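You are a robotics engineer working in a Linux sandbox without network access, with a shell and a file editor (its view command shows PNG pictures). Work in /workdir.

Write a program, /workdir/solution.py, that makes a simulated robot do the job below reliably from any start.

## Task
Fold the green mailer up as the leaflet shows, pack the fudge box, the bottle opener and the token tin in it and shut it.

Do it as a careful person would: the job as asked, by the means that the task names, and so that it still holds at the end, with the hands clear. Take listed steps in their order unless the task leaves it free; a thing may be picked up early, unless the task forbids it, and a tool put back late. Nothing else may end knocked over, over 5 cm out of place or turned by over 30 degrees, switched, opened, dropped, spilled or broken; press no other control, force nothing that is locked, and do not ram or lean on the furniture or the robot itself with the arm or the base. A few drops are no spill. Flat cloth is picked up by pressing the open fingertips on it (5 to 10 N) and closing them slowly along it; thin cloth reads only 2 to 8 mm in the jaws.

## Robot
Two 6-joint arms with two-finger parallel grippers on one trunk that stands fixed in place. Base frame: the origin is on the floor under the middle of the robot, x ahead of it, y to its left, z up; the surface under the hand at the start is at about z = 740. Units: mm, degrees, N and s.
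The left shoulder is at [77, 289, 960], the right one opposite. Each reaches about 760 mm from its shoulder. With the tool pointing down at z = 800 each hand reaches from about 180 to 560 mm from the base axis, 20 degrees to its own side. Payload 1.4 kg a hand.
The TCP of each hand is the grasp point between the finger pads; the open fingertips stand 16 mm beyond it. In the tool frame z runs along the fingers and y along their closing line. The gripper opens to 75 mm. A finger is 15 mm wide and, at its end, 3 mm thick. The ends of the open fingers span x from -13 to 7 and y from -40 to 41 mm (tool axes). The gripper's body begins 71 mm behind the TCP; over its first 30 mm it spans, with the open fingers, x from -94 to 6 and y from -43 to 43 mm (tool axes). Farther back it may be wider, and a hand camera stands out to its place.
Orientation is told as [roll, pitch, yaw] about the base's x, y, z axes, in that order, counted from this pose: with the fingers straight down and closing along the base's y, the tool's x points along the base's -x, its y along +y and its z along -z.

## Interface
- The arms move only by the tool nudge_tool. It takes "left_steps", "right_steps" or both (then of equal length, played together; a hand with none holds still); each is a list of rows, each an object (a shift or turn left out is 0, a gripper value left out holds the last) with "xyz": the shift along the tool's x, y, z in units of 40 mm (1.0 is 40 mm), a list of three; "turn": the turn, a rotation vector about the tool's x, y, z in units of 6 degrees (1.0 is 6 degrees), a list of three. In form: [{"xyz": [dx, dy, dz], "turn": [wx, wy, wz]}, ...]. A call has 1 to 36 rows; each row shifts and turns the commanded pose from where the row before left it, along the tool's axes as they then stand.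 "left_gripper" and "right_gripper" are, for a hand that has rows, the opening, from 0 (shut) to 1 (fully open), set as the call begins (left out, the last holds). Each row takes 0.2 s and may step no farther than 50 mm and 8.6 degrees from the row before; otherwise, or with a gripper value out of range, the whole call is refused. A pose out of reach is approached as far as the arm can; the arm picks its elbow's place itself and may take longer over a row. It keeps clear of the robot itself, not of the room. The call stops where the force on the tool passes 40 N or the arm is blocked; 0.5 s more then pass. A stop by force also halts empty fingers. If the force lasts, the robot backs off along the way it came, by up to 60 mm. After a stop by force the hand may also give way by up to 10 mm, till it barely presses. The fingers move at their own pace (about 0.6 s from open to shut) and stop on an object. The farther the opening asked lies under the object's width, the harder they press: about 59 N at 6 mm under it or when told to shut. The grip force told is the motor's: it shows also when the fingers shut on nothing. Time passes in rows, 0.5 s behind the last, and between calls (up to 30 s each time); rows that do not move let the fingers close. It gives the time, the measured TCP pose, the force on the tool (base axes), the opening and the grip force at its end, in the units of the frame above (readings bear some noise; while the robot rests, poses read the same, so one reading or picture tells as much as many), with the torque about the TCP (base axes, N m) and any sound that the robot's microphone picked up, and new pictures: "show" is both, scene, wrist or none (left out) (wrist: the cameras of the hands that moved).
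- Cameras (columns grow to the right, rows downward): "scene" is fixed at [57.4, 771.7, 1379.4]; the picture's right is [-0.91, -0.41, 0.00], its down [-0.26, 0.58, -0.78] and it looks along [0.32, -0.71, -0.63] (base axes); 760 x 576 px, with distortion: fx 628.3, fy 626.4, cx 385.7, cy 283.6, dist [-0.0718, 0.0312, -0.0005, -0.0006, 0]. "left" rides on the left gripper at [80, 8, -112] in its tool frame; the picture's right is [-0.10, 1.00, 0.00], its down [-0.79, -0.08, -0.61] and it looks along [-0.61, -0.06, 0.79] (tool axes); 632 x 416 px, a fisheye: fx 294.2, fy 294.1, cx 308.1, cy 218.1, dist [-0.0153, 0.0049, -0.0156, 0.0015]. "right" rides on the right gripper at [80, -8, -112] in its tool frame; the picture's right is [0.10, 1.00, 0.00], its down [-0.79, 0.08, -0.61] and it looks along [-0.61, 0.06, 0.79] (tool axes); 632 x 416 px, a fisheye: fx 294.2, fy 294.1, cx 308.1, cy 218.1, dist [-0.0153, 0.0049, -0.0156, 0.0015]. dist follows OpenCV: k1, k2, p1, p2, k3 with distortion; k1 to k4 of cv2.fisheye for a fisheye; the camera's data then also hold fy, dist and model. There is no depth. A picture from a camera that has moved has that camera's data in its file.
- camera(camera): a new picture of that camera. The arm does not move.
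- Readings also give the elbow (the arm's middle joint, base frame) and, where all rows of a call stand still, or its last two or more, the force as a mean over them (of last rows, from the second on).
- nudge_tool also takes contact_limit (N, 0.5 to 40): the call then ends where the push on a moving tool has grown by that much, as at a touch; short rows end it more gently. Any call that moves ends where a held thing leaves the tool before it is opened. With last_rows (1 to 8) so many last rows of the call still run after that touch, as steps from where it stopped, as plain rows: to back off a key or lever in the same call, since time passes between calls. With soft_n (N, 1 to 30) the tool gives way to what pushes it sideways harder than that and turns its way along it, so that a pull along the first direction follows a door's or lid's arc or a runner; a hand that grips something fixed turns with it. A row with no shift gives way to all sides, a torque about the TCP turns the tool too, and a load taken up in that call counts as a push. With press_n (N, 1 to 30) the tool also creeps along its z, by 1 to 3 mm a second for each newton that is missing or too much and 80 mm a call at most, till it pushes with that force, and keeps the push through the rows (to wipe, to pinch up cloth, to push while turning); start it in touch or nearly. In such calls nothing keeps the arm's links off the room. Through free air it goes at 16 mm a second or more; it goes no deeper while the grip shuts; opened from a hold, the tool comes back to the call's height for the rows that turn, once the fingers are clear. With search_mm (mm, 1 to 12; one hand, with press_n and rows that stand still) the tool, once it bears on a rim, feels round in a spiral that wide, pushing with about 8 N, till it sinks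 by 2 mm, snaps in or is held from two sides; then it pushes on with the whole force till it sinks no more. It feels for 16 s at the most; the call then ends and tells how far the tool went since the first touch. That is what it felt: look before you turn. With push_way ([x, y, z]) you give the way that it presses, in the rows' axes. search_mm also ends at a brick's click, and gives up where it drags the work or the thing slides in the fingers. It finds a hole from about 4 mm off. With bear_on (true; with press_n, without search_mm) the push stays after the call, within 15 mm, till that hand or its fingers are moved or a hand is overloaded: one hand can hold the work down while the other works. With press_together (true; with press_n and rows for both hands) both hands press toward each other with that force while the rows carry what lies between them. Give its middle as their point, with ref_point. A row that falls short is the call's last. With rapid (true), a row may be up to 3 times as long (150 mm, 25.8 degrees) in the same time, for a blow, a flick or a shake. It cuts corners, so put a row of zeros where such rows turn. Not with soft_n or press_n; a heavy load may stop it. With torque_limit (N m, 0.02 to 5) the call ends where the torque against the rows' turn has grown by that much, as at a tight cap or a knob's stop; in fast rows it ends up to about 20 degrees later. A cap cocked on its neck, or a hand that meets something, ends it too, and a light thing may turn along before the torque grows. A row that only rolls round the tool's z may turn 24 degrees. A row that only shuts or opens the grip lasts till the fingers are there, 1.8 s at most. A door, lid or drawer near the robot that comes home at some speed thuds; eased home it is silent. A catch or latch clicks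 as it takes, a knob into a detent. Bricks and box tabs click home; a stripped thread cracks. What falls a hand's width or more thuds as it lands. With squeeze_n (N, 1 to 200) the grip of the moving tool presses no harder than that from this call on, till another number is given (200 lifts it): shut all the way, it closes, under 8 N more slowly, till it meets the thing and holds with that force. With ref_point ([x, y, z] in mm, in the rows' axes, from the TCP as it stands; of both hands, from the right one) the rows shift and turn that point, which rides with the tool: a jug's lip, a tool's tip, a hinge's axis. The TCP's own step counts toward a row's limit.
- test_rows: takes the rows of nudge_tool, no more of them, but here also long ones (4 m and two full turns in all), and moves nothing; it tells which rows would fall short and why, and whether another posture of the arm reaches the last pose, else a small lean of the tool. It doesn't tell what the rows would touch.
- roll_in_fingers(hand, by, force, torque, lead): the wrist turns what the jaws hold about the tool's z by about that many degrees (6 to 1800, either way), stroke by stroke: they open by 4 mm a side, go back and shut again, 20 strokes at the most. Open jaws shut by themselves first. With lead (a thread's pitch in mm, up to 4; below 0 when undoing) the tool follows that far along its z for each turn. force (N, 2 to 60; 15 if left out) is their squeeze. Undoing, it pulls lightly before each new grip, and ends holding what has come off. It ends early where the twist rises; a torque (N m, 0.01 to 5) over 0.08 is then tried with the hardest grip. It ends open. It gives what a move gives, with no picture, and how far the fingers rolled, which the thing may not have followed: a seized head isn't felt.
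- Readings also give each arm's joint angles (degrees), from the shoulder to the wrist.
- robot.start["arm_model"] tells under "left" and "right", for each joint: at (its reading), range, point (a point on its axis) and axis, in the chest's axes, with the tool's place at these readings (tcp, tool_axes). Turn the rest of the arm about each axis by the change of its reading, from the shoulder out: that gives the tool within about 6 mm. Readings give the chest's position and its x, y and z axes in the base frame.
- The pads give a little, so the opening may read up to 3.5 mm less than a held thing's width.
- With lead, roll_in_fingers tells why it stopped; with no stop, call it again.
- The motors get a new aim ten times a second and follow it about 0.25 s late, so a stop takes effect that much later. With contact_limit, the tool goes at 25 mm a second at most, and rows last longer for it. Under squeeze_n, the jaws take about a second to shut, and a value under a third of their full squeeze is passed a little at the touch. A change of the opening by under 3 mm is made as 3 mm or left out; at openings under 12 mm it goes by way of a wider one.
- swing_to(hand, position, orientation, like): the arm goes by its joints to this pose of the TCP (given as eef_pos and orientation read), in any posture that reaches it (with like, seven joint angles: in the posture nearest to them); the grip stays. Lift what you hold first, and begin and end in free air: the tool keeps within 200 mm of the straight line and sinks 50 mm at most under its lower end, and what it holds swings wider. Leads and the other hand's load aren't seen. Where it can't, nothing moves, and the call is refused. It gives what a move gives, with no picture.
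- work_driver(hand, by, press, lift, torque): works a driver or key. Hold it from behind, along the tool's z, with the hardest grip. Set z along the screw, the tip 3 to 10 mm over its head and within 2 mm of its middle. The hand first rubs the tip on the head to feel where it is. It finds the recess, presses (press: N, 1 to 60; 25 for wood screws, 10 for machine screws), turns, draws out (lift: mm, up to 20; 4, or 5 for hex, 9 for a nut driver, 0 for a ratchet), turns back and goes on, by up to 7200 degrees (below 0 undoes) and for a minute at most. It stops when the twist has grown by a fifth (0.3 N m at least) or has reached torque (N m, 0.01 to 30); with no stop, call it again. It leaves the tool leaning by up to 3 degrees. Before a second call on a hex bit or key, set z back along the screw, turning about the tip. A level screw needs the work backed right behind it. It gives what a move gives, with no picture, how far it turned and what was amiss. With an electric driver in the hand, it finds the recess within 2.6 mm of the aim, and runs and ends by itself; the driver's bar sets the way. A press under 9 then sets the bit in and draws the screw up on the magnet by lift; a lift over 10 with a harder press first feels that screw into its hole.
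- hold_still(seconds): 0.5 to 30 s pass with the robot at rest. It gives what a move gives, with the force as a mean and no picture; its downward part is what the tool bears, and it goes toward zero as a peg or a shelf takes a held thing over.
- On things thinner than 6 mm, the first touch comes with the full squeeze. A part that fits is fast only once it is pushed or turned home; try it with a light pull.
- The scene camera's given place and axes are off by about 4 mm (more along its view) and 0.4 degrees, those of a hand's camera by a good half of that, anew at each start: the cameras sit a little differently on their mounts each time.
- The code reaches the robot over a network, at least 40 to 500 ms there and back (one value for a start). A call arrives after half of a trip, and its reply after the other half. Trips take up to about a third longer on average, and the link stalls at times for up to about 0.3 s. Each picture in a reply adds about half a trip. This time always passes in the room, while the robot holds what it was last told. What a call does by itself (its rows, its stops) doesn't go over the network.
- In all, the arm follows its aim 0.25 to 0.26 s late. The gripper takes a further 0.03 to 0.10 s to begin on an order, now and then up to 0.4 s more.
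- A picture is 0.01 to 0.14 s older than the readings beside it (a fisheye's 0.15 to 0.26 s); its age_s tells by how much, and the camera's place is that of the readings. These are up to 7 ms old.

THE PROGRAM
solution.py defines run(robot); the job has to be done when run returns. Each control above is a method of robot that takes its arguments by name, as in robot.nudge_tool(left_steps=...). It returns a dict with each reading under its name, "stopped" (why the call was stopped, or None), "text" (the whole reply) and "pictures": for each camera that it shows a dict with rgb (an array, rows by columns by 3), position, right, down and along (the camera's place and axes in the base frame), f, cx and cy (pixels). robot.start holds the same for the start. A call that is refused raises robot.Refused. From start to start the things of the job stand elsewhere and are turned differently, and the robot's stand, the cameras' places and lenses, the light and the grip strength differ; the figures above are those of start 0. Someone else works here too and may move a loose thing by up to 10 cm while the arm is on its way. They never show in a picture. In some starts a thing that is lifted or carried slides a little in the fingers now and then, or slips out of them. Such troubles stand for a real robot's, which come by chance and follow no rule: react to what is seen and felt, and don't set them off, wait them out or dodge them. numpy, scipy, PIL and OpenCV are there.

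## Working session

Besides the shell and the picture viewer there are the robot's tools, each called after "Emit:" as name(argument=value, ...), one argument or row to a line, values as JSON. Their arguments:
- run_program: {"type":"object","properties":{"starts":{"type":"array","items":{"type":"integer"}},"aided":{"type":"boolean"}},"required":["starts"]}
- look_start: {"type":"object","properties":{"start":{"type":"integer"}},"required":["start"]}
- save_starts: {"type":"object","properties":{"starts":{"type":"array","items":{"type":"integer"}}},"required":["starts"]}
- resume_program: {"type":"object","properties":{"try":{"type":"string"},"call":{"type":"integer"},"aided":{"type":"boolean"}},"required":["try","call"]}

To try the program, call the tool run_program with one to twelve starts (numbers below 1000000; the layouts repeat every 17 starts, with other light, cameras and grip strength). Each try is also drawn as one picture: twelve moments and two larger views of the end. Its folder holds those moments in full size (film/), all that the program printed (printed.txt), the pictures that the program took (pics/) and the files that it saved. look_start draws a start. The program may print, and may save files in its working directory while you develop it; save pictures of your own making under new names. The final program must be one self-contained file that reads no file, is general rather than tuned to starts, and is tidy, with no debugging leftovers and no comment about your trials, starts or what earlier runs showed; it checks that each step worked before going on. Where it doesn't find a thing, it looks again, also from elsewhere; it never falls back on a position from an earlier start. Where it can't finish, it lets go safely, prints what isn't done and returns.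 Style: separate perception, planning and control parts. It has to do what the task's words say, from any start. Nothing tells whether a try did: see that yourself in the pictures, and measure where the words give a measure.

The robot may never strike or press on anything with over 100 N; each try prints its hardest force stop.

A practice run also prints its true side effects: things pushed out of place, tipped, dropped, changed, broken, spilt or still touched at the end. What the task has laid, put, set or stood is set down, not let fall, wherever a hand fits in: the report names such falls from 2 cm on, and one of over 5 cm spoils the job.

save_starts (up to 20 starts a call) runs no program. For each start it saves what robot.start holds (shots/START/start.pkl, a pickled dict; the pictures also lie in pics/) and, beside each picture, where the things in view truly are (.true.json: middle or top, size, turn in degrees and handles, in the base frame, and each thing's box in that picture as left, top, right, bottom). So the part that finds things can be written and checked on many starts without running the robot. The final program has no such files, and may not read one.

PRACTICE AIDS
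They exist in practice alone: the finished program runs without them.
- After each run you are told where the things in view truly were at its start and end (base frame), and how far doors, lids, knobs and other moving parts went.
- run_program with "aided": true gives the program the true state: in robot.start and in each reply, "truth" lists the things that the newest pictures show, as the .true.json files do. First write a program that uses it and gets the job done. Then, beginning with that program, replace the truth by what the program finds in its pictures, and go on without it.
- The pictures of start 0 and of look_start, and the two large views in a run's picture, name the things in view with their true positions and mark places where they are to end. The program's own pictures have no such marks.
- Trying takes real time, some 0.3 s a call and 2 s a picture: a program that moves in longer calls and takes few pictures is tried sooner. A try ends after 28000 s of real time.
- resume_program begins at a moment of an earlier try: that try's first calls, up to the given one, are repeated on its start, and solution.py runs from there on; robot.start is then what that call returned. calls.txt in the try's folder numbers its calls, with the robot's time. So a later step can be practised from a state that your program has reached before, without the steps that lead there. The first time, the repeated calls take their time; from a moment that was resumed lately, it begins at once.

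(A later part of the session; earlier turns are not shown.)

```bash
cd /workdir && cat src/g_plan.py
```

```text
# ======================================================================
# Planning: where things go, and the hand poses that take them there
# ======================================================================

HOVER = shift(0, 0, -60)   # where a hand waits before it goes for a thing
CARRY_HEIGHT = 42


def distances(points, others):
    """From each point to the nearest of the others."""
    return spatial.cKDTree(others).query(points)[0]


def headroom(poses):
    """How far above the table the hand's body stays at these fingertip poses."""
    return (poses[..., 2, :3] @ (HAND_BALLS[1:, :3] - TIP).T - HAND_BALLS[1:, 3]).min(-1) + poses[..., 2, 3] - TABLE_Z


def panel_edges(box, angles):
    """Points along the edges of the mailer's panels."""
    poses = panel_poses(angles)
    outlines = [apply(box @ poses[name], np.pad(panel[3], ((0, 0), (0, 1)))) for name, panel in PANELS.items()]
    return np.vstack([np.linspace(o, np.roll(o, 1, 0), 6).reshape(-1, 3) for o in outlines])


class Zone:
    """The convex part of the table that spans some points."""

    def __init__(self, points):
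        self.sides = spatial.ConvexHull(points[:, :2]).equations

    def distance(self, points):
        return (points[..., :2] @ self.sides[:, :2].T + self.sides[:, 2]).max(-1)


def sideways_pose(table):
    """Where the long walls are folded: the lid lies to the robot's left."""
    return flat_pose(min(max(table.far - 245, table.near + 105), 425), 0, 0)


def square_pose(table):
    """Where all later steps are done: the front wall faces the robot."""
    return flat_pose(np.clip(table.near + 85, 405, 430), 0, -90)


def turning_way(box, table, count=25):
    """Poses that lead the flat blank to its sideways pose, clear of the leaflet."""
    shares, target = np.linspace(0, 1, count), sideways_pose(table)
    x, y = np.linspace(box[:2, 3], target[:2, 3], count).T
    yaw = (1 - shares) * (wrap(yaw_of(box) + 45) - 45)
    over = np.array([apply(pose, RIM)[:, 0].max() for pose in flat_pose(x, y, yaw)]) - (table.far - 8)
    return flat_pose(x - np.maximum(0, over - max(0, over[0]) * (1 - shares)), y, yaw)


def work_zone(box, table):
    """What the mailer and the hands will sweep over until the packing."""
    for_hands = [apply(sideways_pose(table), [[-20, 420, 0], [110, 420, 0]]),
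                 apply(square_pose(table), [[x, y, 0] for x in (-335, 335) for y in (-75, 100)])]
    return Zone(np.vstack([apply(pose, RIM) for pose in turning_way(box, table)] + for_hands))


def drag_spots(boxes, table):
    """A spot on the flat card for each hand: far apart, on the table and in reach all the way."""
    grid = np.mgrid[-210:211:15, -105:271:15].reshape(2, -1).T
    ring = 14 * np.array([[1, 0], [0, 1], [-1, 0], [0, -1]])
    spots = np.array([[*p, BOARD] for p in grid if on_blank(p + ring).all()])
    tracks = np.array([apply(box, spots)[:, :2] for box in boxes])
    on_base = (np.abs(spots[:, :2]) < [110, 70]).all(1)
    worth = []
    for side in (1, -1):
        far = np.linalg.norm(tracks - [60, 300 * side], axis=-1).max(0)
        worth.append(-2 * np.maximum(0, far - 500) - 60 * on_base - 1000 * (tracks[..., 0].min(0) < max(table.near + 30, 305)))
    apart = np.minimum((tracks[:, :, None, 1] - tracks[:, None, :, 1]).min(0), 300)
    left, right = np.unravel_index((apart + worth[0][:, None] + worth[1] - 0.01 * np.abs(spots).sum(1)).argmax(), apart.shape)
    return spots[left], spots[right]


def plan_turn(arms, box, target):
    """An arm, and its poses that lead the mailer by the front wall toward a target, as far as one grip reaches."""
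    boxes = blend(box, target, np.linspace(0, 1, 13))
    ways = np.array([boxes @ hand([along, -61, 42], yaw, (lean, -2)) for along in (35, -35) for yaw in (0, 180)
                     for lean in (0, 10, -10)])
    for arm in arms:
        ease = np.minimum.accumulate(np.minimum(arm.ease(ways), arm.ease(shift(0, 0, 85) @ ways)), axis=1)
        best = np.clip(ease, 0, 25).sum(1) + 1000 * (ease > 0).sum(1)
        if best.max() >= 2000:
            return arm, ways[best.argmax(), ease[best.argmax()] > 0]
    raise Trouble("the front wall is out of reach")


def free_spot(item, arm, table, zone, others):
    """The best place for an item: on the open table, outside the zone, handy for the arm, with a clear way to it."""
    home, here = arm.chain.points[0, :2], item.pose[:2, 3]
    spots = np.mgrid[290:541:12, -540:541:12].reshape(2, -1).T.astype(float)
    spots = spots[(spots[:, 1] * home[1] > 0) & (table.room(spots) > item.radius + 10)]
    if not len(spots):
        raise Trouble("there is no free place on the table")
    way = distances(np.linspace(here, spots, 12)[1:], others).min(0)
    worth = (2 * np.minimum(zone.distance(spots) - item.radius, 15)
             + np.minimum(distances(spots, others) - item.radius, 40) + 0.3 * np.minimum(way - item.radius, 5)
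             - 0.5 * np.maximum(0, np.linalg.norm(spots - home, axis=1) - 420) - 0.3 * np.maximum(0, 330 - spots[:, 0])
             - 0.02 * np.linalg.norm(spots - here, axis=1))
    return spots[worth.argmax()]


def plan_drag(arm, item, spot, obstacles):
    """Fingertip poses that draw an item toward a spot: from behind it where the hand gets there, else by its top.
    The first two lie in the air: over the item, and over the place to touch down."""
    middle = item.pose[:2, 3]
    onward, homeward = unit(spot - middle), unit(arm.chain.points[0, :2] - middle)
    end = middle + onward * min(160, np.linalg.norm(spot - middle))
    back, aside = ((middle - item.footprint()) @ [[onward[0], -onward[1]], [onward[1], onward[0]]]).T
    behind = back[np.abs(aside) < 15].max()
    options = [(turn, lean) for turn in (0, -45, 45, -90, 90) for lean in range(-40, 61, 5)]
    for first, last, height, least in ((behind + 28, behind, 1, 5), (0, 0, item.height, -5)):
        start = middle - first * onward
        track = TABLE_Z * UP + [[*middle, item.height], [*start, 32],
                                *np.linspace([*start, height], [*end - last * onward, height], 5)]
        ways = np.array([hand(track, arm.bearing(middle) + turn, lean * homeward) for turn, lean in options])
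        ways = ways @ shift(3, 0, 0)
        ways[..., 2, 3] += 10 * np.abs(ways[..., 2, 0])   # it is the tips' lower corner that touches
        ways[:, 0] = ways[:, 0] @ HOVER
        ease = np.minimum(arm.ease(ways, obstacles), headroom(ways) - 5).min(1)
        best = (np.minimum(ease, 18) - np.abs(options) @ [0.01, 0.2]).argmax()
        if ease[best] > least:
            log("drag", first, options[best], ease[best], ways[best, [2, -1], :3, 3], arm.posture(ways[best, :3])[0][:, 2])
            return ways[best]
    raise Trouble(f"the {item.name} is out of reach")


def plan_carry(arm, item, grips, targets, obstacles, bulk=None):
    """The grip and the target pose that suit the arm best, or None; bulk is the way the hand has to face at the target."""
    picks = item.pose @ grips
    at_pick = arm.ease(np.array([picks @ HOVER, picks, shift(0, 0, CARRY_HEIGHT) @ picks]), obstacles).min(0)
    places = targets[:, None] @ grips
    usable = np.broadcast_to(at_pick > 0, places.shape[:2]).copy()
    if bulk is not None:
        usable &= -places[..., :3, 0] @ bulk > 0.99
    if not usable.any():
        return None
    target, grip = np.nonzero(usable)
    ease = np.minimum(np.minimum(at_pick[grip], arm.ease(places[usable], obstacles if bulk is None else None)), 25)
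    best = (ease - 10 * np.linalg.norm(grips[grip, :2, 2], axis=1) - 0.1 * target).argmax()
    return (grips[grip[best]], targets[target[best]]) if ease[best] > 0 else None


def wall_force(angle, lever=52, width=190):
    """The push that holds a crease at this angle."""
    return 2.26 * width * np.radians(0.45 * angle + 5.5) / lever


def on_tuck(lid, tuck, lever, height):
    return on_panel("tuck", {"back": 89, "lid": lid, "tuck": tuck}, [0, 236.7 + lever, height])


def straddle(width, tilt, height, out=0):
    """Fingers astride the side wall, with the outer one's tip at this height and this far from the wall."""
    toe = np.array([100.5 + out, -10, height])
    return turn_about(toe, [0, tilt, 0]) @ hand(toe - [width / 2, 0, 0], 90, (0, -28))
```

```bash
cd /workdir && cat src/k_fold.py
```

```text
# ======================================================================
# Control: folding the walls
# ======================================================================

class Folder(Hands):
    """From the flat blank to the open box."""

    def turn_sideways(self):
        """Press a fingertip of each hand on the blank and slide it on toward its sideways pose."""
        rig, boxes = self.rig, turning_way(self.box, self.table)
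        stages = int(np.abs(gap(boxes[1:], boxes[:-1])[:, 5].sum()) / 62) + 1
        boxes = boxes[np.linspace(0, (len(boxes) - 1) / stages, 7).round().astype(int)]
        ways = {}
        for arm, spot in zip(rig.arms, drag_spots(boxes, self.table)):
            track = np.array([apply(box, spot) for box in boxes])
            ways[arm] = hand(track, -30 * arm.outward, arm.easy_lean(track) + [0, 12 if arm is rig.left else -20])
            log("spot", spot)
        rig.travel({arm: shift(0, 0, 110) @ way[0] for arm, way in ways.items()}, grips=dict.fromkeys(ways, 0), rest=0)
        self.come_down({arm: way[0] for arm, way in ways.items()})
        reach = {arm: np.linalg.norm(way[-1, :3, 3] - way[0, :3, 3]) for arm, way in ways.items()}
        press = {arm: 5 + 8 * reach[arm] / max(reach.values()) for arm in ways}   # the pivot rubs less if it is pressed lightly
        rig.press({arm: -press[arm] * UP for arm in ways})
        trim = {arm: np.zeros(3) for arm in ways}
        pushes = {arm: press[arm] * (TABLE_FRICTION * unit(np.diff(way[:, :3, 3], axis=0)) - UP) for arm, way in ways.items()}
        for part in ([0, 1], [2, 3], [4, 5], [5], [5]):
            rig.move({arm: way[1:][part] for arm, way in ways.items()},
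                     speed=70, push={arm: pushes[arm][part] + trim[arm] for arm in ways})
            for arm in ways:
                trim[arm] = np.clip(trim[arm] + 0.15 * gap(arm.goal, arm.pose)[:3] * [1, 1, 0], -5, 5)
                note(f"slid {np.round(trim[arm], 1)}", arm, Bench(np.eye(4)))
        rig.move({arm: shift(0, 0, 6) @ arm.pose for arm in ways}, speed=40)
        self.lift(*ways)
        self.box = boxes[-1]

    def sideways_bench(self):
        """With +x toward the robot; also the arms by the front wall and by the lid."""
        return Bench(self.box, -1, np.clip((self.box[0, 3] - 345) / 75, 0.1, 1)), self.rig.right, self.rig.left

    def pinch_up(self, arm, bench, edge, out, span, yaw, lean, squeeze=8, tilts=(26, 38)):
        """Raise a flat flap a little: one pad takes its edge, the other stands on the card behind its crease."""
        rig = self.rig
        edge, out = np.array([*edge, 0.0]), np.array([*out, 0.0])
        axis, heel = np.cross(out, UP), edge - span * out + BOARD * UP

        def stance(width, tilt, back=0):
            return bench.place(turn_about(heel, tilt * axis) @ hand(heel + (width / 2 - back) * out, yaw, bench.slack * lean))

        above = stance(75, -2, (75 - span) * 0.4)
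        rig.move({arm: [shift(0, 0, z) @ above for z in (60, 12)]}, grips={arm: 75}, rest=2, squeeze_n=squeeze)
        rig.settle(arm)
        rig.move({arm: above}, speed=30, rest=0)
        rig.press({arm: -5 * UP}, 0.3)
        note("landed", arm, bench)
        rig.grip({arm: span})
        note("gathered", arm, bench)
        heel += ((bench.tip(arm) - heel) @ out - span / 2) * out
        rig.move({arm: stance(span, -2)}, push={arm: -6 * UP}, rest=0)
        rig.press({arm: bench.wrench(-18 * UP, -8 * out)}, 0.6)
        on_heel = bench.wrench(-18 * UP - 3 * out, -span / 2 * out)
        for top in tilts:
            rig.grip({arm: span - 6})
            note("shut", arm, bench)
            rig.move({arm: [stance(span, t) for t in np.linspace(0, top, 4)[1:]]}, push={arm: on_heel}, speed=150)
            note("tilted", arm, bench)
            if top < tilts[-1]:
                rig.move({arm: [stance(75, top), stance(75, top / 2), stance(75, 0)]}, grips={arm: 75}, speed=100,
                         push={arm: bench.wrench(-18 * UP, -25 * out)})
                note("again", arm, bench)
                rig.move({arm: stance(span, 0)}, push={arm: bench.wrench(-18 * UP, -25 * out)}, rest=0)
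        rig.grip({arm: 75}, squeeze_n=200)
        rig.move({arm: shift(*bench.vector(25 * out + 60 * UP)) @ arm.goal}, speed=100)
        note("pinched", arm, bench)

    def loosen_front(self):
        bench, arm, _ = self.sideways_bench()
        self.pinch_up(arm, bench, (30, -121.8), (0, -1), 67, 180, (22, 0))

    def loosen_tuck(self):
        bench, _, arm = self.sideways_bench()
        self.pinch_up(arm, bench, (0, 294.4), (0, 1), 65, 180, (22, 0))

    def push_wall(self, name, angles, bench, worker, grip, holder, stand, along=0, rest=3):
        """Push a long wall through these angles, near its top."""
        def tip(angle):
            return on_panel(name, {name: angle}, [along, np.sign(PANELS[name][1][1]) * 111, -3.2])

        forces = [wall_force(a) * unit(tip(a + 1) - tip(a - 1)) if a > before else np.zeros(3)
                  for a, before in zip(angles, [2 * angles[0] - angles[1], *angles])]
        self.sweep(worker, bench.hand([tip(a) for a in angles], *grip), bench.vector(forces), holder, stand, 70, rest)
        note("pushed", worker, bench)

    def flatten(self, name, bench, worker, grips, holder, stand, along=0):
        """Press a long wall that leans far in almost flat, so that it springs back to upright."""
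        def tip(angle):
            return on_panel(name, {name: angle}, [along, np.sign(PANELS[name][1][1]) * 112, -2])

        angles = np.array([148, 154, 160, 160, 160, 160])
        forces = [(wall_force(a) + 0.3 * (a - 138)) * unit(tip(a + 1) - tip(a - 1)) for a in angles]
        self.drive(worker, bench.hand([tip(a) for a in angles], *grips), bench.vector(forces), holder, stand, bench, 1, 0.4)

    def fold_back(self):
        bench, holder, worker = self.sideways_bench()
        grip, stand = (180, (8, 52)), bench.hand([12, -32, 2], 180, (12, -52))
        self.come_down({worker: bench.hand([0, 307, 3], *grip), holder: stand}, 50, grips={worker: 0, holder: 0})
        self.rig.press({holder: -PIN * UP})
        self.sweep(worker, bench.hand([[0, 307, 5], [0, 282, 5]], *grip), bench.vector([0, -1, 0]), holder, stand, 40, 2)
        note("under", worker, bench)
        tips = [on_panel("tuck", {"back": 42 * t, "lid": 18 * t, "tuck": 15 + 10 * t}, [0, 294.4, -3.2])
                - 14 * unit([0, 0.7, 1]) for t in np.linspace(0.15, 1, 7)]
        self.sweep(worker, bench.hand(tips, *grip), 0, holder, stand, 80)
        note("raised", worker, bench)
        tips = [on_panel("lid", {"back": back, "lid": lid}, [0, y, -3.2])
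                for back, lid, y in ((52, 18, 215), (60, 14, 170), (68, 8, 130))]
        self.sweep(worker, bench.hand(tips, *grip), bench.vector([[0, -1, 0.5], [0, -2.5, 0.5], [0, -4, 1]]), holder, stand, 80)
        note("slid", worker, bench)
        self.push_wall("back", np.linspace(75, 140, 6), bench, worker, grip, holder, stand, rest=0)
        self.flatten("back", bench, worker, (180, (8, 40)), holder, stand)
        self.push_wall("back", [140, 120, 100, 85, 70], bench, worker, grip, holder, stand, rest=0)
        self.rig.move({worker: bench.hand([0, 130, 50], *grip), holder: holder.goal @ shift(0, 0, -45)},
                      grips={holder: 14}, wait=4, speed=60)
        note("holder up", holder, bench)
        self.rig.move({holder: shift(*bench.vector([0, -65, 50])) @ holder.goal})
        note("holder off", holder, bench)

    def fold_front(self):
        bench, worker, stop = self.sideways_bench()
        stand = bench.hand([30, 65, 0], 180, (10, 45))
        # wall angle, lean of the hand, the fingertips' y and z, force along y and z
        way = np.array([[19, 16, -136, 5, 0, 0], [19, 16, -120, 5, 4, 0], [27, 13, -118, 11, 6, 0],
                        [36, 10, -115, 17, 6, 0], [48, 6, -108, 25, 6, 0], [60, 3, -98, 32, 6, -0.5],
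                        [75, 0, -83, 39, 6, -1], [90, 0, -67, 44, 6, -1.5], [105, 0, -49, 48, 7, -2],
                        [118, 10, -35, 47, 7.5, -3], [130, 20, -27, 42, 7.5, -5], [141, 28, -20, 35, 7.5, -7]])
        poses = bench.hand([[30, y, z] for y, z in way[:, 2:4]], 180, [[15, -lean] for lean in way[:, 1]])
        forces = bench.vector([[0, y, z] for y, z in way[:, 4:]])
        self.come_down({worker: poses[0], stop: stand}, 45, grips={worker: 0, stop: 0})
        self.rig.press({stop: -PIN * UP})
        self.drive(worker, poses[1:], forces[1:], stop, stand, bench)
        self.flatten("front", bench, worker, (180, (15, -28)), stop, stand, 30)
        self.push_wall("front", [140, 120, 100, 85, 70], bench, worker, (180, (15, -25)), stop, stand, 30, 0)
        self.rig.move({worker: bench.hand([30, -130, 110], 180, (15, -20)),
                       stop: shift(*bench.vector([0, 90, 70])) @ stop.goal}, wait=2)

    def turn_square(self):
        """Take the mailer by its front wall and turn it on toward its square pose."""
        rig = self.rig
        arm, way = plan_turn([rig.right, rig.left], self.box, square_pose(self.table))
        rig.travel({arm: shift(0, 0, 85) @ way[0]}, grips={arm: 50}, rest=0)
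        rig.move({arm: [shift(0, 0, 40) @ way[0], way[0]]}, speed=120, rest=2)
        self.grip_card(arm)
        note("gripped", arm, Bench(self.box))
        in_hand = inv(arm.pose) @ self.box
        rig.move({arm: way}, speed=120, rest=2)
        self.box = laid_flat(arm.pose @ in_hand)
        rig.grip({arm: 40})
        self.lift(arm, by=80)

    def pin_base(self, side):
        """The other arm pins the mailer at its far end, while the arm on this side works."""
        holder, far = self.arm_at(-side), Bench(self.box, -side)
        stand = far.hand([44, -15, 2], 84, (13, -25))
        self.rig.move({holder: shift(0, 0, 110) @ stand}, grips={holder: 0}, speed=200, rest=0)
        self.come_down({holder: stand}, 40)
        self.rig.press({holder: -PIN * UP})
        note("pinned", holder, far)
        return holder, stand

    def fold_ears(self, side):
        bench, worker = Bench(self.box, side), self.arm_at(side)
        self.rig.move({worker: bench.hand([200, -10, 110], 35, (30, -10))}, grips={worker: 0})
        holder, stand = self.pin_base(side)
        # ear angle, the hand's yaw and lean
        back_grips = [[-58, 62, 41, 0], [0, 55, 42, -8], [22, 45, 39, -20], [45, 35, 32, -30], [90, 22, 21, -40],
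                      [147, 20, 20, -40]]
        front_grips = [[-58, 20, 25, -15], [90, 20, 22, -5], [140, 20, 27, 0]]
        for wall, way, grips in (("back", 1, np.array(back_grips)), ("front", -1, np.array(front_grips))):
            if self.angles[wall + " ear", side] > 70:
                continue
            ear = wall + " ear", 1

            def tip(angle, lever=33):
                height = np.interp(angle, [-60, 0, 45], [24, 20, 15]) if wall == "back" else 15
                return on_panel(ear, {wall: 88, ear: angle}, [95 + lever, way * (59 + height), -6])

            def pose(angle, lever=33):
                yaw, *lean = [np.interp(angle, grips[:, 0], column) for column in grips.T[1:]]
                return bench.hand(tip(angle, lever), yaw, lean)

            start, around = pose(-60, 44), np.array([[75, -35, 45], [55, 18, 15], [12, 18, 4], [0, 3, 0]]) * [1, way, 1]
            for part, speed in ((around[:2], 140), (around[2:], 80)):
                self.sweep(worker, [shift(*bench.vector(v)) @ start for v in part], 0, holder, stand, speed, 0)
            note("behind", worker, bench)
            angles = [-30, 0, 22, 45, 68, 90, 110, 127, grips[-1, 0]]
            forces = bench.vector([wall_force(a + 25, 40, 36) * unit((tip(a + 1) - tip(a - 1)) * [1, 1, 0]) for a in angles])
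            self.steer({worker: [pose(a) for a in angles], holder: [stand] * len(angles)},
                       {worker: forces, holder: -forces - PIN * UP})
            self.dwell(3)
            back = [pose(a) for a in (120, 85, 48)]
            self.sweep(worker, back + [shift(*bench.vector([55, -25 * way, 45])) @ back[-1]], 0, holder, stand, 130, 0)
            note("let go", worker, bench)
        self.lift(holder, by=110)

    def right_walls(self, side, walls):
        """Pinch an ear and draw it down to the floor and a little up again; that stands its wall upright."""
        rig, arm, bench = self.rig, self.arm_at(side), Bench(self.box, side)
        holder, _ = self.pin_base(side)
        for wall in walls:
            inward = np.array([1, -1 if wall == "back" else 1, 1])
            hold = bench.hand([96, -29, 42] * inward, 90, (0, -46 if wall == "back" else -27))
            rig.travel({arm: shift(*bench.vector([30, 0, 0])) @ hold @ shift(0, 0, -90)}, grips={arm: 40}, rest=0)
            self.come_down({arm: hold}, 45)
            self.grip_card(arm, squeeze_n=8)
            note("ear held", arm, bench)
            rig.move({arm: shift(*bench.vector([-1, 7, -5.5] * inward)) @ hold},
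                     push={arm: bench.vector([0, 1.5, -3] * inward)}, speed=30)
            rig.press({arm: bench.vector([0, 3, -8] * inward)}, 0.6)
            note("ear down", arm, bench)
            rig.move({arm: shift(*bench.vector([0, -2.2, 1.6] * inward)) @ arm.pose}, rest=2)
            rig.settle(arm)
            note("ear up", arm, bench)
            rig.move({arm: [arm.goal @ shift(0, 0, -z) for z in (20, 75)]}, grips={arm: 36}, wait=4, squeeze_n=200)
            note("ear free", arm, bench)
        self.lift(holder, by=110)

    def raise_side(self, side):
        """Tip the mailer by its front wall, so that a finger gets under the flat side, and lift that side."""
        rig, worker, holder = self.rig, self.arm_at(side), self.arm_at(-side)
        outer, top, inner = (("outer", 1), ("top", 1), ("inner", 1))
        bench, far, lean = Bench(self.box, side), Bench(self.box, -side), (48, -8)
        hold = hand([35, -61, 44], 180, (8, -2))
        rig.travel({holder: far.place(shift(0, 0, 75) @ hold), worker: bench.hand([255, -15, 110], 90, lean)},
                   grips={holder: 45, worker: 0}, rest=0)
        rig.move({holder: [far.place(shift(0, 0, z) @ hold) for z in (40, 0)],
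                  worker: bench.hand([[255, -15, z] for z in (60, 25)], 90, lean)}, rest=2)
        self.grip_card(holder)
        in_hand = inv(holder.pose) @ self.box
        rig.move({holder: far.place(turn_about([98, 0, 0], [0, 8, 0]) @ hold)}, push={holder: 1.0 * UP}, speed=60)
        note("tipped", holder, far)
        rig.move({worker: bench.hand([[245, -15, 9], [216, -15, 9]], 90, lean)}, speed=60)
        note("under", worker, bench)
        rig.move({holder: far.place(hold)}, speed=60)
        self.box = laid_flat(holder.pose @ in_hand)
        bench = Bench(self.box, side)
        rig.grip({holder: 30})
        note("down", holder, far)
        self.lift(holder, by=50)
        holder, stand = self.pin_base(side)
        tips = [on_panel(inner, {outer: 45 * t, top: 17 * t, inner: 15 * t}, [228.7, -15, -3.2])
                - 13 * unit([0.6, 0, 1]) for t in np.linspace(0.25, 1, 5)]
        self.sweep(worker, bench.hand(tips + [[125, -15, 75]], 90, lean), bench.vector([-1, 0, 0.5]), holder, stand, 70)
        note("raised", worker, bench)
        rig.grip({worker: 47})
        return holder, stand

    def reach_around_side(self, side):
        """Take a side that is half rolled between the open fingers."""
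        worker, bench = self.arm_at(side), Bench(self.box, side)
        self.rig.travel({worker: bench.place(straddle(47, 48, 100, 85))}, grips={worker: 47})
        holder, stand = self.pin_base(side)
        around = [straddle(47, 48, *spot) for spot in ((55, 75), (37, 52), (45, 25))]
        self.sweep(worker, bench.place(around), 0, holder, stand, 80)
        note("around", worker, bench)
        return holder, stand

    def roll_over(self, bench, worker, holder, stand):
        """The open fingers stand the outer wall up and roll the rest over it."""
        def go(stages, push, speed):
            poses = bench.place([straddle(47, *stage) for stage in stages])
            self.sweep(worker, poses, bench.vector(push), holder, stand, speed, 2)
            note(f"rolling {push[0]:.1f}", worker, bench)

        go([(48, 53, 8)], [-2, 0, 0], 80)
        go([(32, 53, 2), (18, 54)], [-1, 0, -1.5], 80)
        push = np.array([-1, 0, -2.0])
        for stage in ((12, 52), (5, 44), (0, 33)):
            push[0] += 0.25 * (gap(worker.goal, worker.pose)[:3] @ bench.vector([1, 0, 0]))
            go([stage], push, 60)
            push += [-0.7, 0, -0.7]
        self.rig.move({worker: bench.place(straddle(28, -3, 20))},
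                      push={worker: bench.vector([-2, 0, -4])}, speed=40, grips={worker: 28})
        note("near", worker, bench)

    def lock_tabs(self, side):
        """Squeeze the double wall and draw it down till its tabs click."""
        rig, worker, bench, clicks = self.rig, self.arm_at(side), Bench(self.box, side), self.rig.clicks

        def go(tilt, height, push=(0, 0, 0), **options):
            rig.move({worker: bench.place(straddle(11, tilt, height))}, push={worker: bench.vector(push)}, **options)

        for force in (18, 23, 23):
            go(0, 25, (-1, 0, 0), speed=30, grips={worker: 0}, rest=3)
            note("shut", worker, bench)
            if not 6 < worker.width < 12:
                raise Trouble("the side wall is not between the fingers")
            bench = Bench(bench.frame @ shift(bench.tip(worker)[0] - 95, 0, 0) @ np.diag([side, 1, 1, 1]), side)
            try:
                go(-5, 23, -8 * UP, speed=30, grips={worker: 0}, squeeze_n=force - 2)
                note("tilt", worker, bench)
                go(-3, 15, -force * UP, speed=15)
                note("dragged", worker, bench)
                rig.move({worker: worker.pose}, rest=0)
            finally:
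                if rig.clicks > clicks:
                    self.locked.add(side)
            go(0, 27, grips={worker: 45 if side in self.locked else 15}, wait=2, rest=0, squeeze_n=200)
            note("open", worker, bench)
            if side in self.locked:
                break
        go(3, 82, grips={worker: 45})
        if side in self.locked:
            self.press_home(side, bench)

    def press_home(self, side, bench):
        """Press on the top of a rolled side; if the fingertips slide off it, aim a little to the other side."""
        rig, arm, spot = self.rig, self.arm_at(side), np.array([91.0, -10, 65])
        for _ in range(3):
            top = bench.hand(spot, 48, (4, -25))
            rig.move({arm: [shift(0, 0, z) @ top for z in (20, 9)]}, grips={arm: 0}, rest=2)
            rig.settle(arm)
            rig.move({arm: top}, speed=30)
            rig.press({arm: -15 * UP})
            note("pressed", arm, bench)
            x, _, z = bench.tip(arm)
            if z > 56:
                self.pressed.add(side)
                return
            spot[0] += 4 * np.sign(95 - x)
            rig.move({arm: shift(0, 0, 85 - z) @ arm.pose})

    def roll_side(self, side):
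        if side in self.locked and self.angles["outer", side] > 80:
            self.press_home(side, Bench(self.box, side))
            self.lift(self.arm_at(side), by=100)
            return
        half_rolled = self.angles["outer", side] > 30
        if -side not in self.locked:
            self.right_walls(-side, ["back", "front"] if half_rolled else ["back"])
        holder, stand = self.reach_around_side(side) if half_rolled else self.raise_side(side)
        try:
            self.roll_over(Bench(self.box, side), self.arm_at(side), holder, stand)
            self.lock_tabs(side)
        finally:
            if side in self.locked:
                self.angles.update({("inner", side): 90, ("back ear", side): 89, ("front ear", side): 89})
        self.lift(*self.rig.arms, by=100)

    def is_rolled(self, side):
        return side in self.pressed and self.angles["outer", side] > 80
```

```bash
cd /workdir && cat src/h_ctl.py src/j_hands.py
```

```text
# ======================================================================
# Control: the arms, commanded in true room coordinates
# ======================================================================

TIP = np.array([0.0, 0, 16])   # the shut fingertips in the tool's frame
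HAND_BALLS = np.array([[-25, 0, -35, 25], [-43, 25, -85, 30], [-43, -25, -85, 30], [-70, 0, -85, 28],
                       [85, 0, -118, 28], [-43, 0, -166, 45]], float)   # middle and radius, in the tool's frame
STAND = np.array([[0, 0, 835], [163, 440, 20]])                         # middle and half size
JOINT_MARGINS = np.array([5, 5, 20, 5, 5, 5])                           # a nearly straight elbow makes the arm sway
FORCE_STEP = 7.0   # a push changes by no more than this from row to row


def wrenches(forces):
    """Forces, with a torque of zero where none is given."""
    forces = np.atleast_2d(forces)
    return np.pad(forces, ((0, 0), (0, 6 - forces.shape[1])))


class Arm:
    def __init__(self, name, start):
        self.name = name
        self.chain = Chain(start["arm_model"][name], np.array(start["chest position"]))
        self.errors = ERROR_MEAN.copy()
        self.outward = 1 if name == "left" else -1
        self.sightings, self.tips, self.wood = [], [], None
        self.heading = np.zeros(6)
        self.push = np.zeros(6)   # the force and torque that the present aim is meant to give
        self.lags = np.array([-FRICTION_LAG, FRICTION_LAG])
        self.run_up = np.zeros(6)
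        self.take(start)
        self.aim, self.aim_q, self.goal_q = self.reading, self.q, self.q
        self.mount = self.nominal_mount = inv(self.reading) @ View(start["pictures"][name]).pose

    def take(self, reply):
        turn = Rotation.from_euler("xyz", reply[self.name + "_orientation"], degrees=True).as_matrix()
        self.reading = frame(turn @ DOWN, reply[self.name + "_eef_pos"])
        self.q = self.chain.solve(self.reading, np.array(reply[self.name + "_joint angles"])[JOINTS])[0]
        self.force = np.array(reply.get(self.name + "_mean force", reply[self.name + "_wrist_force"]))
        self.width = reply[self.name + "_gripper_width"]

    @property
    def link_q(self):
        """The links' angles: the motors' angles less the play in the gears."""
        return self.q - BACKLASH * np.clip((self.aim_q - self.q) / FRICTION_LAG, -1, 1)

    @property
    def pose(self):
        """Where the fingertips truly are."""
        return self.chain.true_pose(self.link_q, self.errors) @ shift(*TIP)

    @property
    def goal(self):
        """Where the fingertips were last sent."""
        return self.chain.true_pose(self.goal_q, self.errors) @ shift(*TIP)

    def camera_at(self, q):
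        return self.chain.true_pose(q, self.errors) @ self.mount

    def easy_lean(self, points):
        """The lean toward the shoulder that brings points on the table well within reach."""
        home = self.chain.points[0, :2] - np.asarray(points)[..., :2]
        return unit(home) * np.maximum(0, np.linalg.norm(home, axis=-1, keepdims=True) - 440) * 0.23

    def bearing(self, point):
        """The direction from the shoulder to a point."""
        x, y = np.asarray(point)[:2] - self.chain.points[0, :2]
        return np.degrees(np.arctan2(y, x))

    def posture(self, poses):
        """Joint angles for fingertip poses, found from the arm's middle posture, and by how much each is missed."""
        return self.chain.solve(poses @ shift(*-TIP), MIDDLE_POSTURE, self.errors)

    def ease(self, poses, obstacles=None):
        """How far from joint limits (degrees), the stand and obstacles (mm) the poses are; below 0 they won't do."""
        q, miss = self.posture(poses)
        limits = (np.minimum(q - self.chain.limits[:, 0], self.chain.limits[:, 1] - q) - JOINT_MARGINS).min(-1)
        tool = self.chain.read_pose(q)
        balls = (tool[..., None, :3, :3] @ HAND_BALLS[:, :3, None])[..., 0] + tool[..., None, :3, 3]
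        stand = (np.linalg.norm(np.maximum(0, np.abs(balls - STAND[0]) - STAND[1]), axis=-1) - HAND_BALLS[:, 3]).min(-1)
        room = limits + 99 if obstacles is None else (distances(balls, obstacles) - HAND_BALLS[:, 3]).min(-1)
        return np.minimum.reduce([limits, stand - 26, room - 12]) - 10 * (miss > 1) * miss

    def joints_for(self, poses):
        """Joint angles along a way of fingertip poses, from the present posture on, and by how much each is missed."""
        q, miss = self.chain.solve(poses @ shift(*-TIP), self.goal_q, self.errors)
        for _ in range(4):
            first = (miss > 1).argmax()
            if first:
                q[first:], miss[first:] = self.chain.solve(poses[first:] @ shift(*-TIP), q[first - 1], self.errors)
        return q, miss

    def plan(self, poses, forces):
        """Joint aims that follow the poses in spite of friction, and push with the forces."""
        q, miss = self.joints_for(poses)
        if miss.max() > 5:
            raise Trouble(f"the {self.name} hand cannot reach {np.round(poses[miss.argmax(), :3, 3])}")
        jacobian = self.chain.jacobian(q, TIP) * np.repeat([np.degrees(1e-3), 1], 3)[:, None]
        aims = []
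        for row, extra in zip(q, (jacobian * forces[..., None]).sum(1) / STIFFNESS):
            moved = row - self.goal_q
            self.heading = np.clip(self.heading + moved / 0.15, -1, 1)
            self.run_up = np.where(moved * self.run_up >= 0, self.run_up + moved, moved)
            aims.append(row + self.lead(self.heading) + extra)
            self.goal_q = row
        self.push = forces[-1]
        return np.array(aims)

    def lead(self, heading):
        """How far the aim has to run ahead of joints that move this way."""
        return self.lags.mean(0) + heading * ((self.lags[1] - self.lags[0]) / 2 + BACKLASH)

    def learn_lags(self):
        """After a free move, note how far each joint that ran a good way stayed behind its aim."""
        for way, sign in enumerate((-1, 1)):
            lag = sign * np.clip(sign * (self.aim_q - self.q), 0.3 * FRICTION_LAG, 1.7 * FRICTION_LAG)
            self.lags[way] += np.where(sign * self.run_up > 3, 0.25 * (lag - self.lags[way]), 0)

    def correction(self):
        """A joint aim that takes each joint the rest of the way to its goal."""
        miss = self.goal_q - self.link_q
        lag = self.aim_q - self.q
        far = np.abs(miss) > 0.15
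        onward = lag * np.sign(miss) > 0.6 * FRICTION_LAG
        aim = np.where(onward, self.aim_q + 0.8 * miss, self.goal_q + self.lead(0.8 * np.sign(miss)))
        self.heading = np.where(far, np.sign(miss), self.heading)
        return np.where(far, aim, self.aim_q)


class Rig:
    """Both arms."""

    def __init__(self, robot):
        self.robot = robot
        self.left, self.right = Arm("left", robot.start), Arm("right", robot.start)
        self.arms = [self.left, self.right]
        self.reply = robot.start
        self.load = None   # what is being carried
        self.clicks = 0

    def take(self, reply):
        self.reply = reply
        self.clicks += str(reply.get("heard")).count("click")
        for arm in self.arms:
            arm.take(reply)

    def send(self, aims, grips=None, **options):
        """Play joint aims, {arm: rows}."""
        count = max(len(a) for a in aims.values())
        tracks = {arm: np.vstack([arm.aim_q, a] + [a[-1:]] * (count - len(a))) for arm, a in aims.items()}
        strides = np.array([gap(p[1:], p[:-1]) for p in (arm.chain.read_pose(t) for arm, t in tracks.items())])
        parts = np.maximum(np.linalg.norm(strides[..., :3], axis=-1) / 45, np.linalg.norm(strides[..., 3:], axis=-1) / 8)
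        times = np.concatenate([i + np.arange(1, n + 1) / n for i, n in enumerate(parts.max(0).astype(int) + 1)])
        while len(times):
            call = dict(options)
            for arm, track in tracks.items():
                q = np.array([np.interp(times[:36], np.arange(count + 1), joint) for joint in track.T]).T
                poses = arm.chain.read_pose(q)
                steps = inv(np.concatenate([[arm.aim], poses[:-1]])) @ poses
                call[arm.name + "_steps"] = [{"xyz": (s[:3, 3] / 40).tolist(), "turn": (unrot(s) / 6).tolist()}
                                             for s in steps]
                if grips and arm in grips:
                    call[arm.name + "_gripper"] = float(np.clip(grips[arm] / 75, 0, 1))
                arm.aim, arm.aim_q = poses[-1], q[-1]
            self.take(self.robot.nudge_tool(**call))
            times = times[36:]
            if self.reply["stopped"] or "short by" in self.reply["text"]:
                log("STOP", self.reply["stopped"], [l for l in self.reply["text"].split("\n") if "short" in l])
                return self.recover(tracks, grips, options)

    def recover(self, tracks, grips, options):
        """A stop cancels the aims of both arms. Fingers that merely slid off the card go on; all else is trouble."""
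        reason = self.reply["stopped"] or "a hand fell short of its pose"
        done = sum(np.abs(track[1:] - arm.q).sum(1) for arm, track in tracks.items()).argmin()
        rest = {arm: tracks[arm][1 + done:] if arm in tracks else arm.aim_q[None] for arm in self.arms}
        wishes = {arm: (arm.goal_q, arm.push) for arm in self.arms}
        for arm in self.arms:
            self.anchor(arm)
        if self.load or "left the tool" not in reason:
            raise Trouble(reason)
        for arm in self.arms:
            arm.goal_q, arm.push = wishes[arm]
        self.send({arm: np.vstack([np.linspace(arm.q, rows[0], 3, endpoint=False), rows]) for arm, rows in rest.items()},
                  grips, **options)

    def anchor(self, arm):
        """After a stop, give the arm a known aim again: the pose that it is in."""
        arm.aim, arm.aim_q, arm.goal_q, arm.push = arm.reading, arm.q, arm.q, np.zeros(6)
        turn = Rotation.from_matrix(arm.aim[:3, :3] @ DOWN).as_euler("xyz", degrees=True)
        with suppress(self.robot.Refused):
            self.take(self.robot.swing_to(hand=arm.name, position=arm.aim[:3, 3].tolist(), orientation=turn.tolist()))

    def move(self, paths, speed=150, push=None, grips=None, wait=0, rest=1, **options):
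        """Take the fingertips through poses, {arm: poses}, in step with each other. push: {arm: force or forces}."""
        ways = {arm: np.concatenate([[arm.goal], np.reshape(p, (-1, 4, 4))]) for arm, p in paths.items()}
        legs = np.array([gap(w[1:], w[:-1]) for w in ways.values()])
        lengths = np.maximum(np.linalg.norm(legs[..., :3], axis=-1), 4 * np.linalg.norm(legs[..., 3:], axis=-1)).max(0)
        marks = np.concatenate([[0], np.cumsum(lengths + 1e-3)])
        pushes = {arm: wrenches((push or {}).get(arm, np.zeros(3))) + np.zeros((len(lengths), 1)) for arm in ways}
        ramp = int(max(np.linalg.norm((pushes[arm][0] - arm.push)[:3]) for arm in ways) / FORCE_STEP)
        count, wait = int(marks[-1] / (0.2 * speed)) + 1, max(wait, ramp)
        at = np.interp(np.arange(1 - wait, count + 1) / count * marks[-1], marks, np.arange(len(marks)))
        leg = np.minimum(at.astype(int), len(lengths) - 1)
        aims = {}
        for (arm, way), steps in zip(ways.items(), legs):
            poses = nudged(way[leg], steps[leg] * (at - leg)[:, None])
            forces = pushes[arm][leg]
            forces[:ramp] = np.linspace(arm.push, forces[0], ramp + 2)[1:-1]
            rows = arm.plan(poses, forces)
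            aims[arm] = np.vstack([rows] + [rows[-1:]] * rest)
        self.send(aims, grips, **options)
        if rest >= 2 and not push:
            for arm in aims:
                arm.learn_lags()

    def travel(self, goals, speed=220, rest=2, **options):
        """Straight through free air to poses, {arm: pose}, turning the hand the way that its joints allow."""
        paths = {}
        for arm, goal in goals.items():
            by_joints = arm.chain.true_pose(np.linspace(arm.goal_q, arm.posture(goal)[0], 9)[1:], arm.errors) @ shift(*TIP)
            by_joints[-1] = goal
            straight = frame(by_joints[:, :3, :3], np.linspace(arm.goal[:3, 3], goal[:3, 3], 9)[1:])
            paths[arm] = straight if arm.joints_for(straight)[1].max() < 1 else by_joints
        self.move(paths, speed, rest=rest, **options)

    def press(self, forces, first=0.08):
        """Lean on what the fingertips touch, building the forces up gently."""
        shares = [s for s in (0.08, 0.16, 0.3, 0.6, 1, 1) if s >= first]
        self.send({arm: arm.plan(np.array([arm.goal] * len(shares)), arm.push + np.outer(shares, wrenches(force) - arm.push))
                   for arm, force in forces.items()})

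    def settle(self, *arms, within=1.2, tries=3):
        """Bring free hands the last millimetres to their goals."""
        for _ in range(tries):
            off = [arm for arm in arms if np.linalg.norm(arm.pose[:3, 3] - arm.goal[:3, 3]) > within]
            if off:
                self.send({arm: np.array([arm.correction()] * 2) for arm in off})

    def grip(self, widths, **options):
        self.send({arm: arm.aim_q[None] for arm in widths}, widths, **options)

    def look(self, arm):
        """A new picture from a hand's camera, placed by the error model."""
        view = View(self.robot.camera(camera=arm.name)["pictures"][arm.name])
        view.arm, view.q, view.pose = arm, arm.link_q, arm.camera_at(arm.link_q)
        arm.wood = view.name_colours(arm.wood, arm.mount, arm.width)
        return view


# ======================================================================
# Control: moves that several steps share
# ======================================================================

TABLE_FRICTION = 0.55
PIN = 18   # the force that keeps the mailer from sliding


class Hands(Scout):
    """Two hands at work on the mailer."""

    def __init__(self, rig):
        super().__init__(rig)
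        self.locked = set()    # the sides whose tabs were heard to lock
        self.pressed = set()   # the sides, and the lid, that were felt to be pressed home

    def arm_at(self, side):
        """The arm on the robot's left (-1) or right (1)."""
        return self.rig.left if side == LEFT else self.rig.right

    def lies_at(self, target, within, turned):
        off = gap(self.box, target)
        return np.linalg.norm(off[:2]) < within and abs(off[5]) < turned

    def lift(self, *arms, by=60):
        """Straight up; the fingers part first, so that nothing clings to them."""
        self.rig.move({arm: shift(0, 0, by) @ arm.goal for arm in arms},
                      grips={arm: max(arm.width, 14) for arm in arms}, wait=3)

    def come_down(self, poses, height=70, **options):
        """From above along the fingers, and slowly for the last bit."""
        self.rig.move({arm: [shift(*p[:3, 2] * z / p[2, 2]) @ p for z in (height, 15)] for arm, p in poses.items()},
                      speed=180, rest=2, **options)
        self.rig.move({arm: shift(0, 0, 2) @ p for arm, p in poses.items()}, speed=40)

    def grip_card(self, *arms, **options):
        self.rig.grip(dict.fromkeys(arms, 0), **options)
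        if not all(1 < arm.width < 5 for arm in arms):
            raise Trouble("the fingers missed the card")

    def sweep(self, worker, poses, forces, holder, stand, speed=60, rest=1):
        """One hand pushes along poses while the other pins the base against that push."""
        forces = np.zeros((len(poses), 3)) + forces
        self.rig.move({worker: poses, holder: [stand] * len(poses)}, speed=speed, rest=rest,
                      push={worker: forces, holder: forces * [-1, -1, 0] - PIN * UP})

    def drive(self, worker, poses, forces, holder, stand, bench, stride=2, gain=0.15):
        """Sweep in short stretches, and push harder or softer by how far the hand lags after each."""
        extra = aside = 0
        for first in range(0, len(poses), stride):
            part = slice(first, first + stride)
            ways = unit(forces[part])
            self.sweep(worker, poses[part], forces[part] + extra * ways + aside * bench.vector([1, 0, 0]), holder, stand, 70)
            note(f"drive {extra:.1f} {aside:.1f}", worker, bench)
            lag = gap(worker.goal, worker.pose)[:3]
            extra = np.clip(extra + gain * lag @ ways[-1], -2, 9)
            aside = np.clip(aside + 0.1 * lag @ bench.vector([1, 0, 0]), -3, 3)

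    def steer(self, ways, forces, grips=None, gain=0.12):
        """Follow poses one by one, {arm: poses}; the expected forces are trimmed by how far each hand lags."""
        trim = {arm: np.zeros(3) for arm in ways}
        for i in range(max(len(way) for way in ways.values())):
            self.rig.move({arm: way[i] for arm, way in ways.items()}, push={arm: forces[arm][i] + trim[arm] for arm in ways},
                          speed=70, grips=grips)
            for arm in ways:
                trim[arm] = np.clip(trim[arm] + gain * gap(arm.goal, arm.pose)[:3], -3, 3)
                note(f"steer {np.round(trim[arm] @ self.box[:3, :3], 1)}", arm, Bench(self.box))

    def dwell(self, seconds=5):
        """A crease that is held for some seconds springs back less."""
        self.rig.take(self.rig.robot.hold_still(seconds=seconds))
        note("held")
```

```bash
cd /workdir && cat src/i_scout.py; cat mk; sed -n 75,180p runs/063_start218/calls.txt | tr '\n' ';'
```

```text
# ======================================================================
# Control: looking around
# ======================================================================

# The left hand's x, y, z, yaw and lean; the right hand mirrors it.
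STAND_BACK, OVERHEAD = (370, 230, 960, 0, 0), (490, 210, 980, -45, -15)
LOOKOUTS = [(300, 380, 950, 0, 0), (330, 400, 950, -85, 0), (440, 330, 940, 40, 0), (420, 200, 960, -50, 0),
            (290, 300, 950, -30, 0)]
# Around the blank: x, y, z, yaw and lean.
SIGHTING_POSES = [(20, 30, 160, -20, -20, 10), (40, 60, 110, -50, -20, 20), (-40, 90, 90, 20, 0, 30),
                  (60, -40, 80, -70, -30, 10), (0, -40, 130, 0, -35, -10), (-70, 20, 70, -100, -20, 15),
                  (50, 110, 70, 40, -20, 10), (20, 0, 90, -35, -30, -10)]
SURE, FAIR = 0.55, 0.33   # how well an item has to match: anywhere, and where it is expected


class Scout:
    """What is known of the table, the mailer and the items, and the moves that find it out."""

    def __init__(self, rig):
        self.rig = rig
        self.items = things_to_pack()
        self.box = self.table = None
        self.angles = dict.fromkeys(CREASES, 0.0)

    def go_to(self, lookout, *arms, opening=0):
        x, y, z, yaw, lean = lookout
        arms = arms or self.rig.arms
        goals = {arm: hand([x, arm.outward * y, z], arm.outward * yaw, (lean, 0)) for arm in arms}
        self.rig.travel(goals, grips=dict.fromkeys(arms, opening))
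        for arm in arms:
            if np.abs(arm.aim_q - arm.q).max() > 3:
                log("ASTRAY", arm.name, arm.aim_q - arm.q)
                self.rig.anchor(arm)
                self.rig.travel({arm: goals[arm]})

    def sight(self, arm):
        """Look at the flat blank and learn from it how the arm errs. view.camera is None if it is not seen."""
        view = self.rig.look(arm)
        tips = finger_tips(view, arm.nominal_mount)
        if tips is not None:
            arm.tips.append(tips)
            arm.mount = fit_mount(view, arm.nominal_mount, np.median(arm.tips, 0))
        view.camera = sight_blank(view, self.box)
        if view.camera is not None:
            if self.box is None:
                self.box = laid_flat(view.pose @ inv(view.camera))
            log(arm.name, "off", gap(self.box @ view.camera, view.pose), len(arm.tips))
            arm.sightings.append((view.q, view.camera))
            self.box = calibrate(self.rig.arms, self.box)
        return view

    def sight_from(self, lookout):
        self.go_to(lookout, opening=75)
        return [self.sight(arm) for arm in self.rig.arms]

    def sight_closely(self, arm):
        s, (x, y) = arm.outward, (400, 0) if self.box is None else self.box[:2, 3]
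        middle = np.array([np.clip(x, 380, 450), s * np.clip(s * y / 2, 0, 80), TABLE_Z])
        self.go_to(LOOKOUTS[0], *[other for other in self.rig.arms if other is not arm], opening=75)
        views = []
        for x, y, z, yaw, ahead, aside in SIGHTING_POSES:
            self.rig.travel({arm: hand(middle + [x, s * y, z], s * yaw, (ahead, s * aside))}, speed=170, rest=3)
            views.append(self.sight(arm))
        self.go_to(STAND_BACK, arm, opening=75)
        return views

    def survey(self):
        """Find the blank, calibrate the arms on it, and find the table's edges and the items."""
        arms = self.rig.arms
        for _ in range(3):
            self.box = None
            for arm in arms:
                arm.sightings = []
            first = self.sight_from(LOOKOUTS[0]) + self.sight_from(STAND_BACK)
            close = [view for arm in arms for view in self.sight_closely(arm)]
            last = self.sight_from(STAND_BACK)
            views = first + close + last
            for view in views:
                view.pose = view.arm.camera_at(view.q)
            moves = [np.linalg.norm(gap(view.pose @ inv(view.camera), self.box)[:3])
                     for view in views if view.camera is not None]
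            log("moves", moves)
            if min(len(arm.sightings) for arm in arms) >= 6 and sorted(moves)[-2] < 6:
                break
        else:
            raise Trouble("the flat mailer is not found, or it does not lie still")
        self.table = Table(views)
        for item in self.items:
            if not self.spot(item, first + last):
                self.search(item)

    def spot(self, item, views):
        """Look for an item all over the table."""
        def doubt(pose):
            others = [other.pose for other in self.items if other is not item and other.pose is not None]
            taken = any(np.linalg.norm(gap(pose, other)[:2]) < 35 for other in others)
            return (self.table.room(pose[:3, 3]) < -60) + 0.15 * taken

        matches = [find_item(view, item, flat_pose(450, 0, 0), (350, 640)) for view in views]
        score, pose = max(((score - doubt(pose), pose) for score, pose in matches), key=lambda match: match[0])
        log("spot", item.name, score, pose[:2, 3], yaw_of(pose))
        if score > SURE:
            item.pose = pose
        return score > SURE

    def search(self, item):
        for lookout in [STAND_BACK] + LOOKOUTS:
            self.go_to(lookout)
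            if self.spot(item, [self.rig.look(arm) for arm in self.rig.arms]):
                return
        raise Trouble(f"the {item.name} is not found")

    def measure(self, views, changes, most=0.25):
        """Take the mailer's pose and crease angles from views; False if they do not fit well enough."""
        found = measure_mailer(views, self.box, self.angles, changes, most)
        if found:
            self.box, self.angles = found
        return bool(found)

    def locate(self, changes):
        """Stand back and measure the mailer; while it fits badly, look from elsewhere too."""
        views = []
        for lookout, most in ((STAND_BACK, 0.11), (OVERHEAD, 0.2), (LOOKOUTS[-1], 0.27), (LOOKOUTS[0], 0.33)):
            self.go_to(lookout)
            views = views[-2:] + [self.rig.look(arm) for arm in self.rig.arms]
            if self.measure(views, changes, most):
                if lookout != STAND_BACK:
                    self.go_to(STAND_BACK)
                return
        raise Trouble("the mailer is not found")
#!/usr/bin/env python3
"""./mk RUN_startS|-START FIRST LAST [free] [nodry]: stages by number; free = no override by the truth"""
import sys,glob,os,pickle,subprocess
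os.chdir('/workdir');run,first,last=sys.argv[1],int(sys.argv[2]),int(sys.argv[3]);frm=None
if run[0]=='-': start=int(run[1:] or 16)
else:
    r,_,s=run.partition(':');d=glob.glob(f'/workdir/runs/{int(r):03d}_start{s}*')[0];start=int(d.split('start')[1])
    frm=(glob.glob(f'{d}/{first:02d}_*.pkl') or [d+'/99_end.pkl'])[0]
    t=pickle.load(open(frm,'rb'))['t'];C=[l.split() for l in open(d+'/calls.txt') if l.split() and l.split()[0].isdigit()]
    c=min(C,key=lambda c:abs(float(c[1])-t));print('resume',os.path.basename(d),'call',c[0],'t',t,c[1],os.path.basename(frm))
src=''.join(open(f).read() for f in sorted(glob.glob('src/[a-y]_*.py')))
open('/tmp/lib.py','w').write(src+'\ndef log(*a): pass\n')
open('solution.py','w').write(src+open('x/dbg.py').read()+f'FROM={frm!r};FIRST={first!r};LAST={last!r};OVERRIDE={"free" not in sys.argv}\n'+open('x/dev.py').read())
if 'nodry' not in sys.argv: print(subprocess.run(['python3','dry.py',str(start%17)],capture_output=True,text=True,stdin=subprocess.DEVNULL,).stdout[-4500:])
75 163.0 s nudge_tool;76 164.8 s nudge_tool;77 167.7 s nudge_tool;78 168.0 s camera;79 168.5 s camera;80 171.2 s nudge_tool;81 173.3 s nudge_tool;82 174.7 s nudge_tool;83 176.7 s nudge_tool;84 178.7 s nudge_tool;85 180.5 s nudge_tool;86 182.3 s nudge_tool;87 183.5 s nudge_tool;88 184.7 s nudge_tool;89 186.5 s nudge_tool;90 188.9 s nudge_tool;91 191.5 s nudge_tool;92 191.8 s camera;93 192.3 s camera;94 195.0 s nudge_tool;95 197.0 s nudge_tool;96 198.5 s nudge_tool;97 200.6 s nudge_tool;98 202.8 s nudge_tool;99 204.9 s nudge_tool;100 206.9 s nudge_tool;101 208.1 s nudge_tool;102 209.4 s nudge_tool;103 211.4 s nudge_tool;104 214.4 s nudge_tool;105 217.0 s nudge_tool;106 217.3 s camera;107 217.8 s camera;108 220.8 s nudge_tool;109 223.0 s nudge_tool;110 224.4 s nudge_tool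;111 226.5 s nudge_tool;112 228.5 s nudge_tool;113 230.3 s nudge_tool;114 232.1 s nudge_tool;115 233.2 s nudge_tool;116 234.4 s nudge_tool;117 236.4 s nudge_tool;118 239.3 s nudge_tool;119 241.9 s nudge_tool;120 242.2 s camera;121 242.7 s camera;122 245.6 s nudge_tool;123 247.6 s nudge_tool;124 248.9 s nudge_tool;125 251.0 s nudge_tool;126 252.6 s nudge_tool;127 254.1 s nudge_tool;128 255.5 s nudge_tool;129 256.7 s nudge_tool;130 257.9 s nudge_tool;131 259.9 s nudge_tool;132 262.7 s nudge_tool;133 265.3 s nudge_tool;134 265.6 s camera;135 266.1 s camera;136 268.6 s nudge_tool;137 270.6 s nudge_tool;138 272.0 s nudge_tool;139 274.0 s nudge_tool;140 275.6 s nudge_tool;141 277.0 s nudge_tool;142 278.4 s nudge_tool;143 279.6 s nudge_tool;144 280.8 s nudge_tool;145 282.7 s nudge_tool;146 285.5 s nudge_tool;147 287.9 s nudge_tool;148 288.2 s camera;149 288.7 s camera;150 291.2 s nudge_tool;151 293.2 s nudge_tool;152 294.6 s nudge_tool;153 296.6 s nudge_tool;154 298.0 s nudge_tool;155 299.2 s nudge_tool;156 300.4 s nudge_tool;157 301.6 s nudge_tool;158 302.9 s nudge_tool;159 304.7 s nudge_tool;160 307.5 s nudge_tool;161 309.9 s nudge_tool;162 310.2 s camera;163 310.7 s camera;164 313.1 s nudge_tool;165 315.1 s nudge_tool;166 316.6 s nudge_tool;167 318.6 s nudge_tool;168 320.0 s nudge_tool;169 321.2 s nudge_tool;170 322.4 s nudge_tool;171 323.6 s nudge_tool;172 324.9 s nudge_tool;173 326.8 s nudge_tool;174 329.2 s nudge_tool;175 331.7 s nudge_tool;176 332.0 s camera;177 332.5 s camera;
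```

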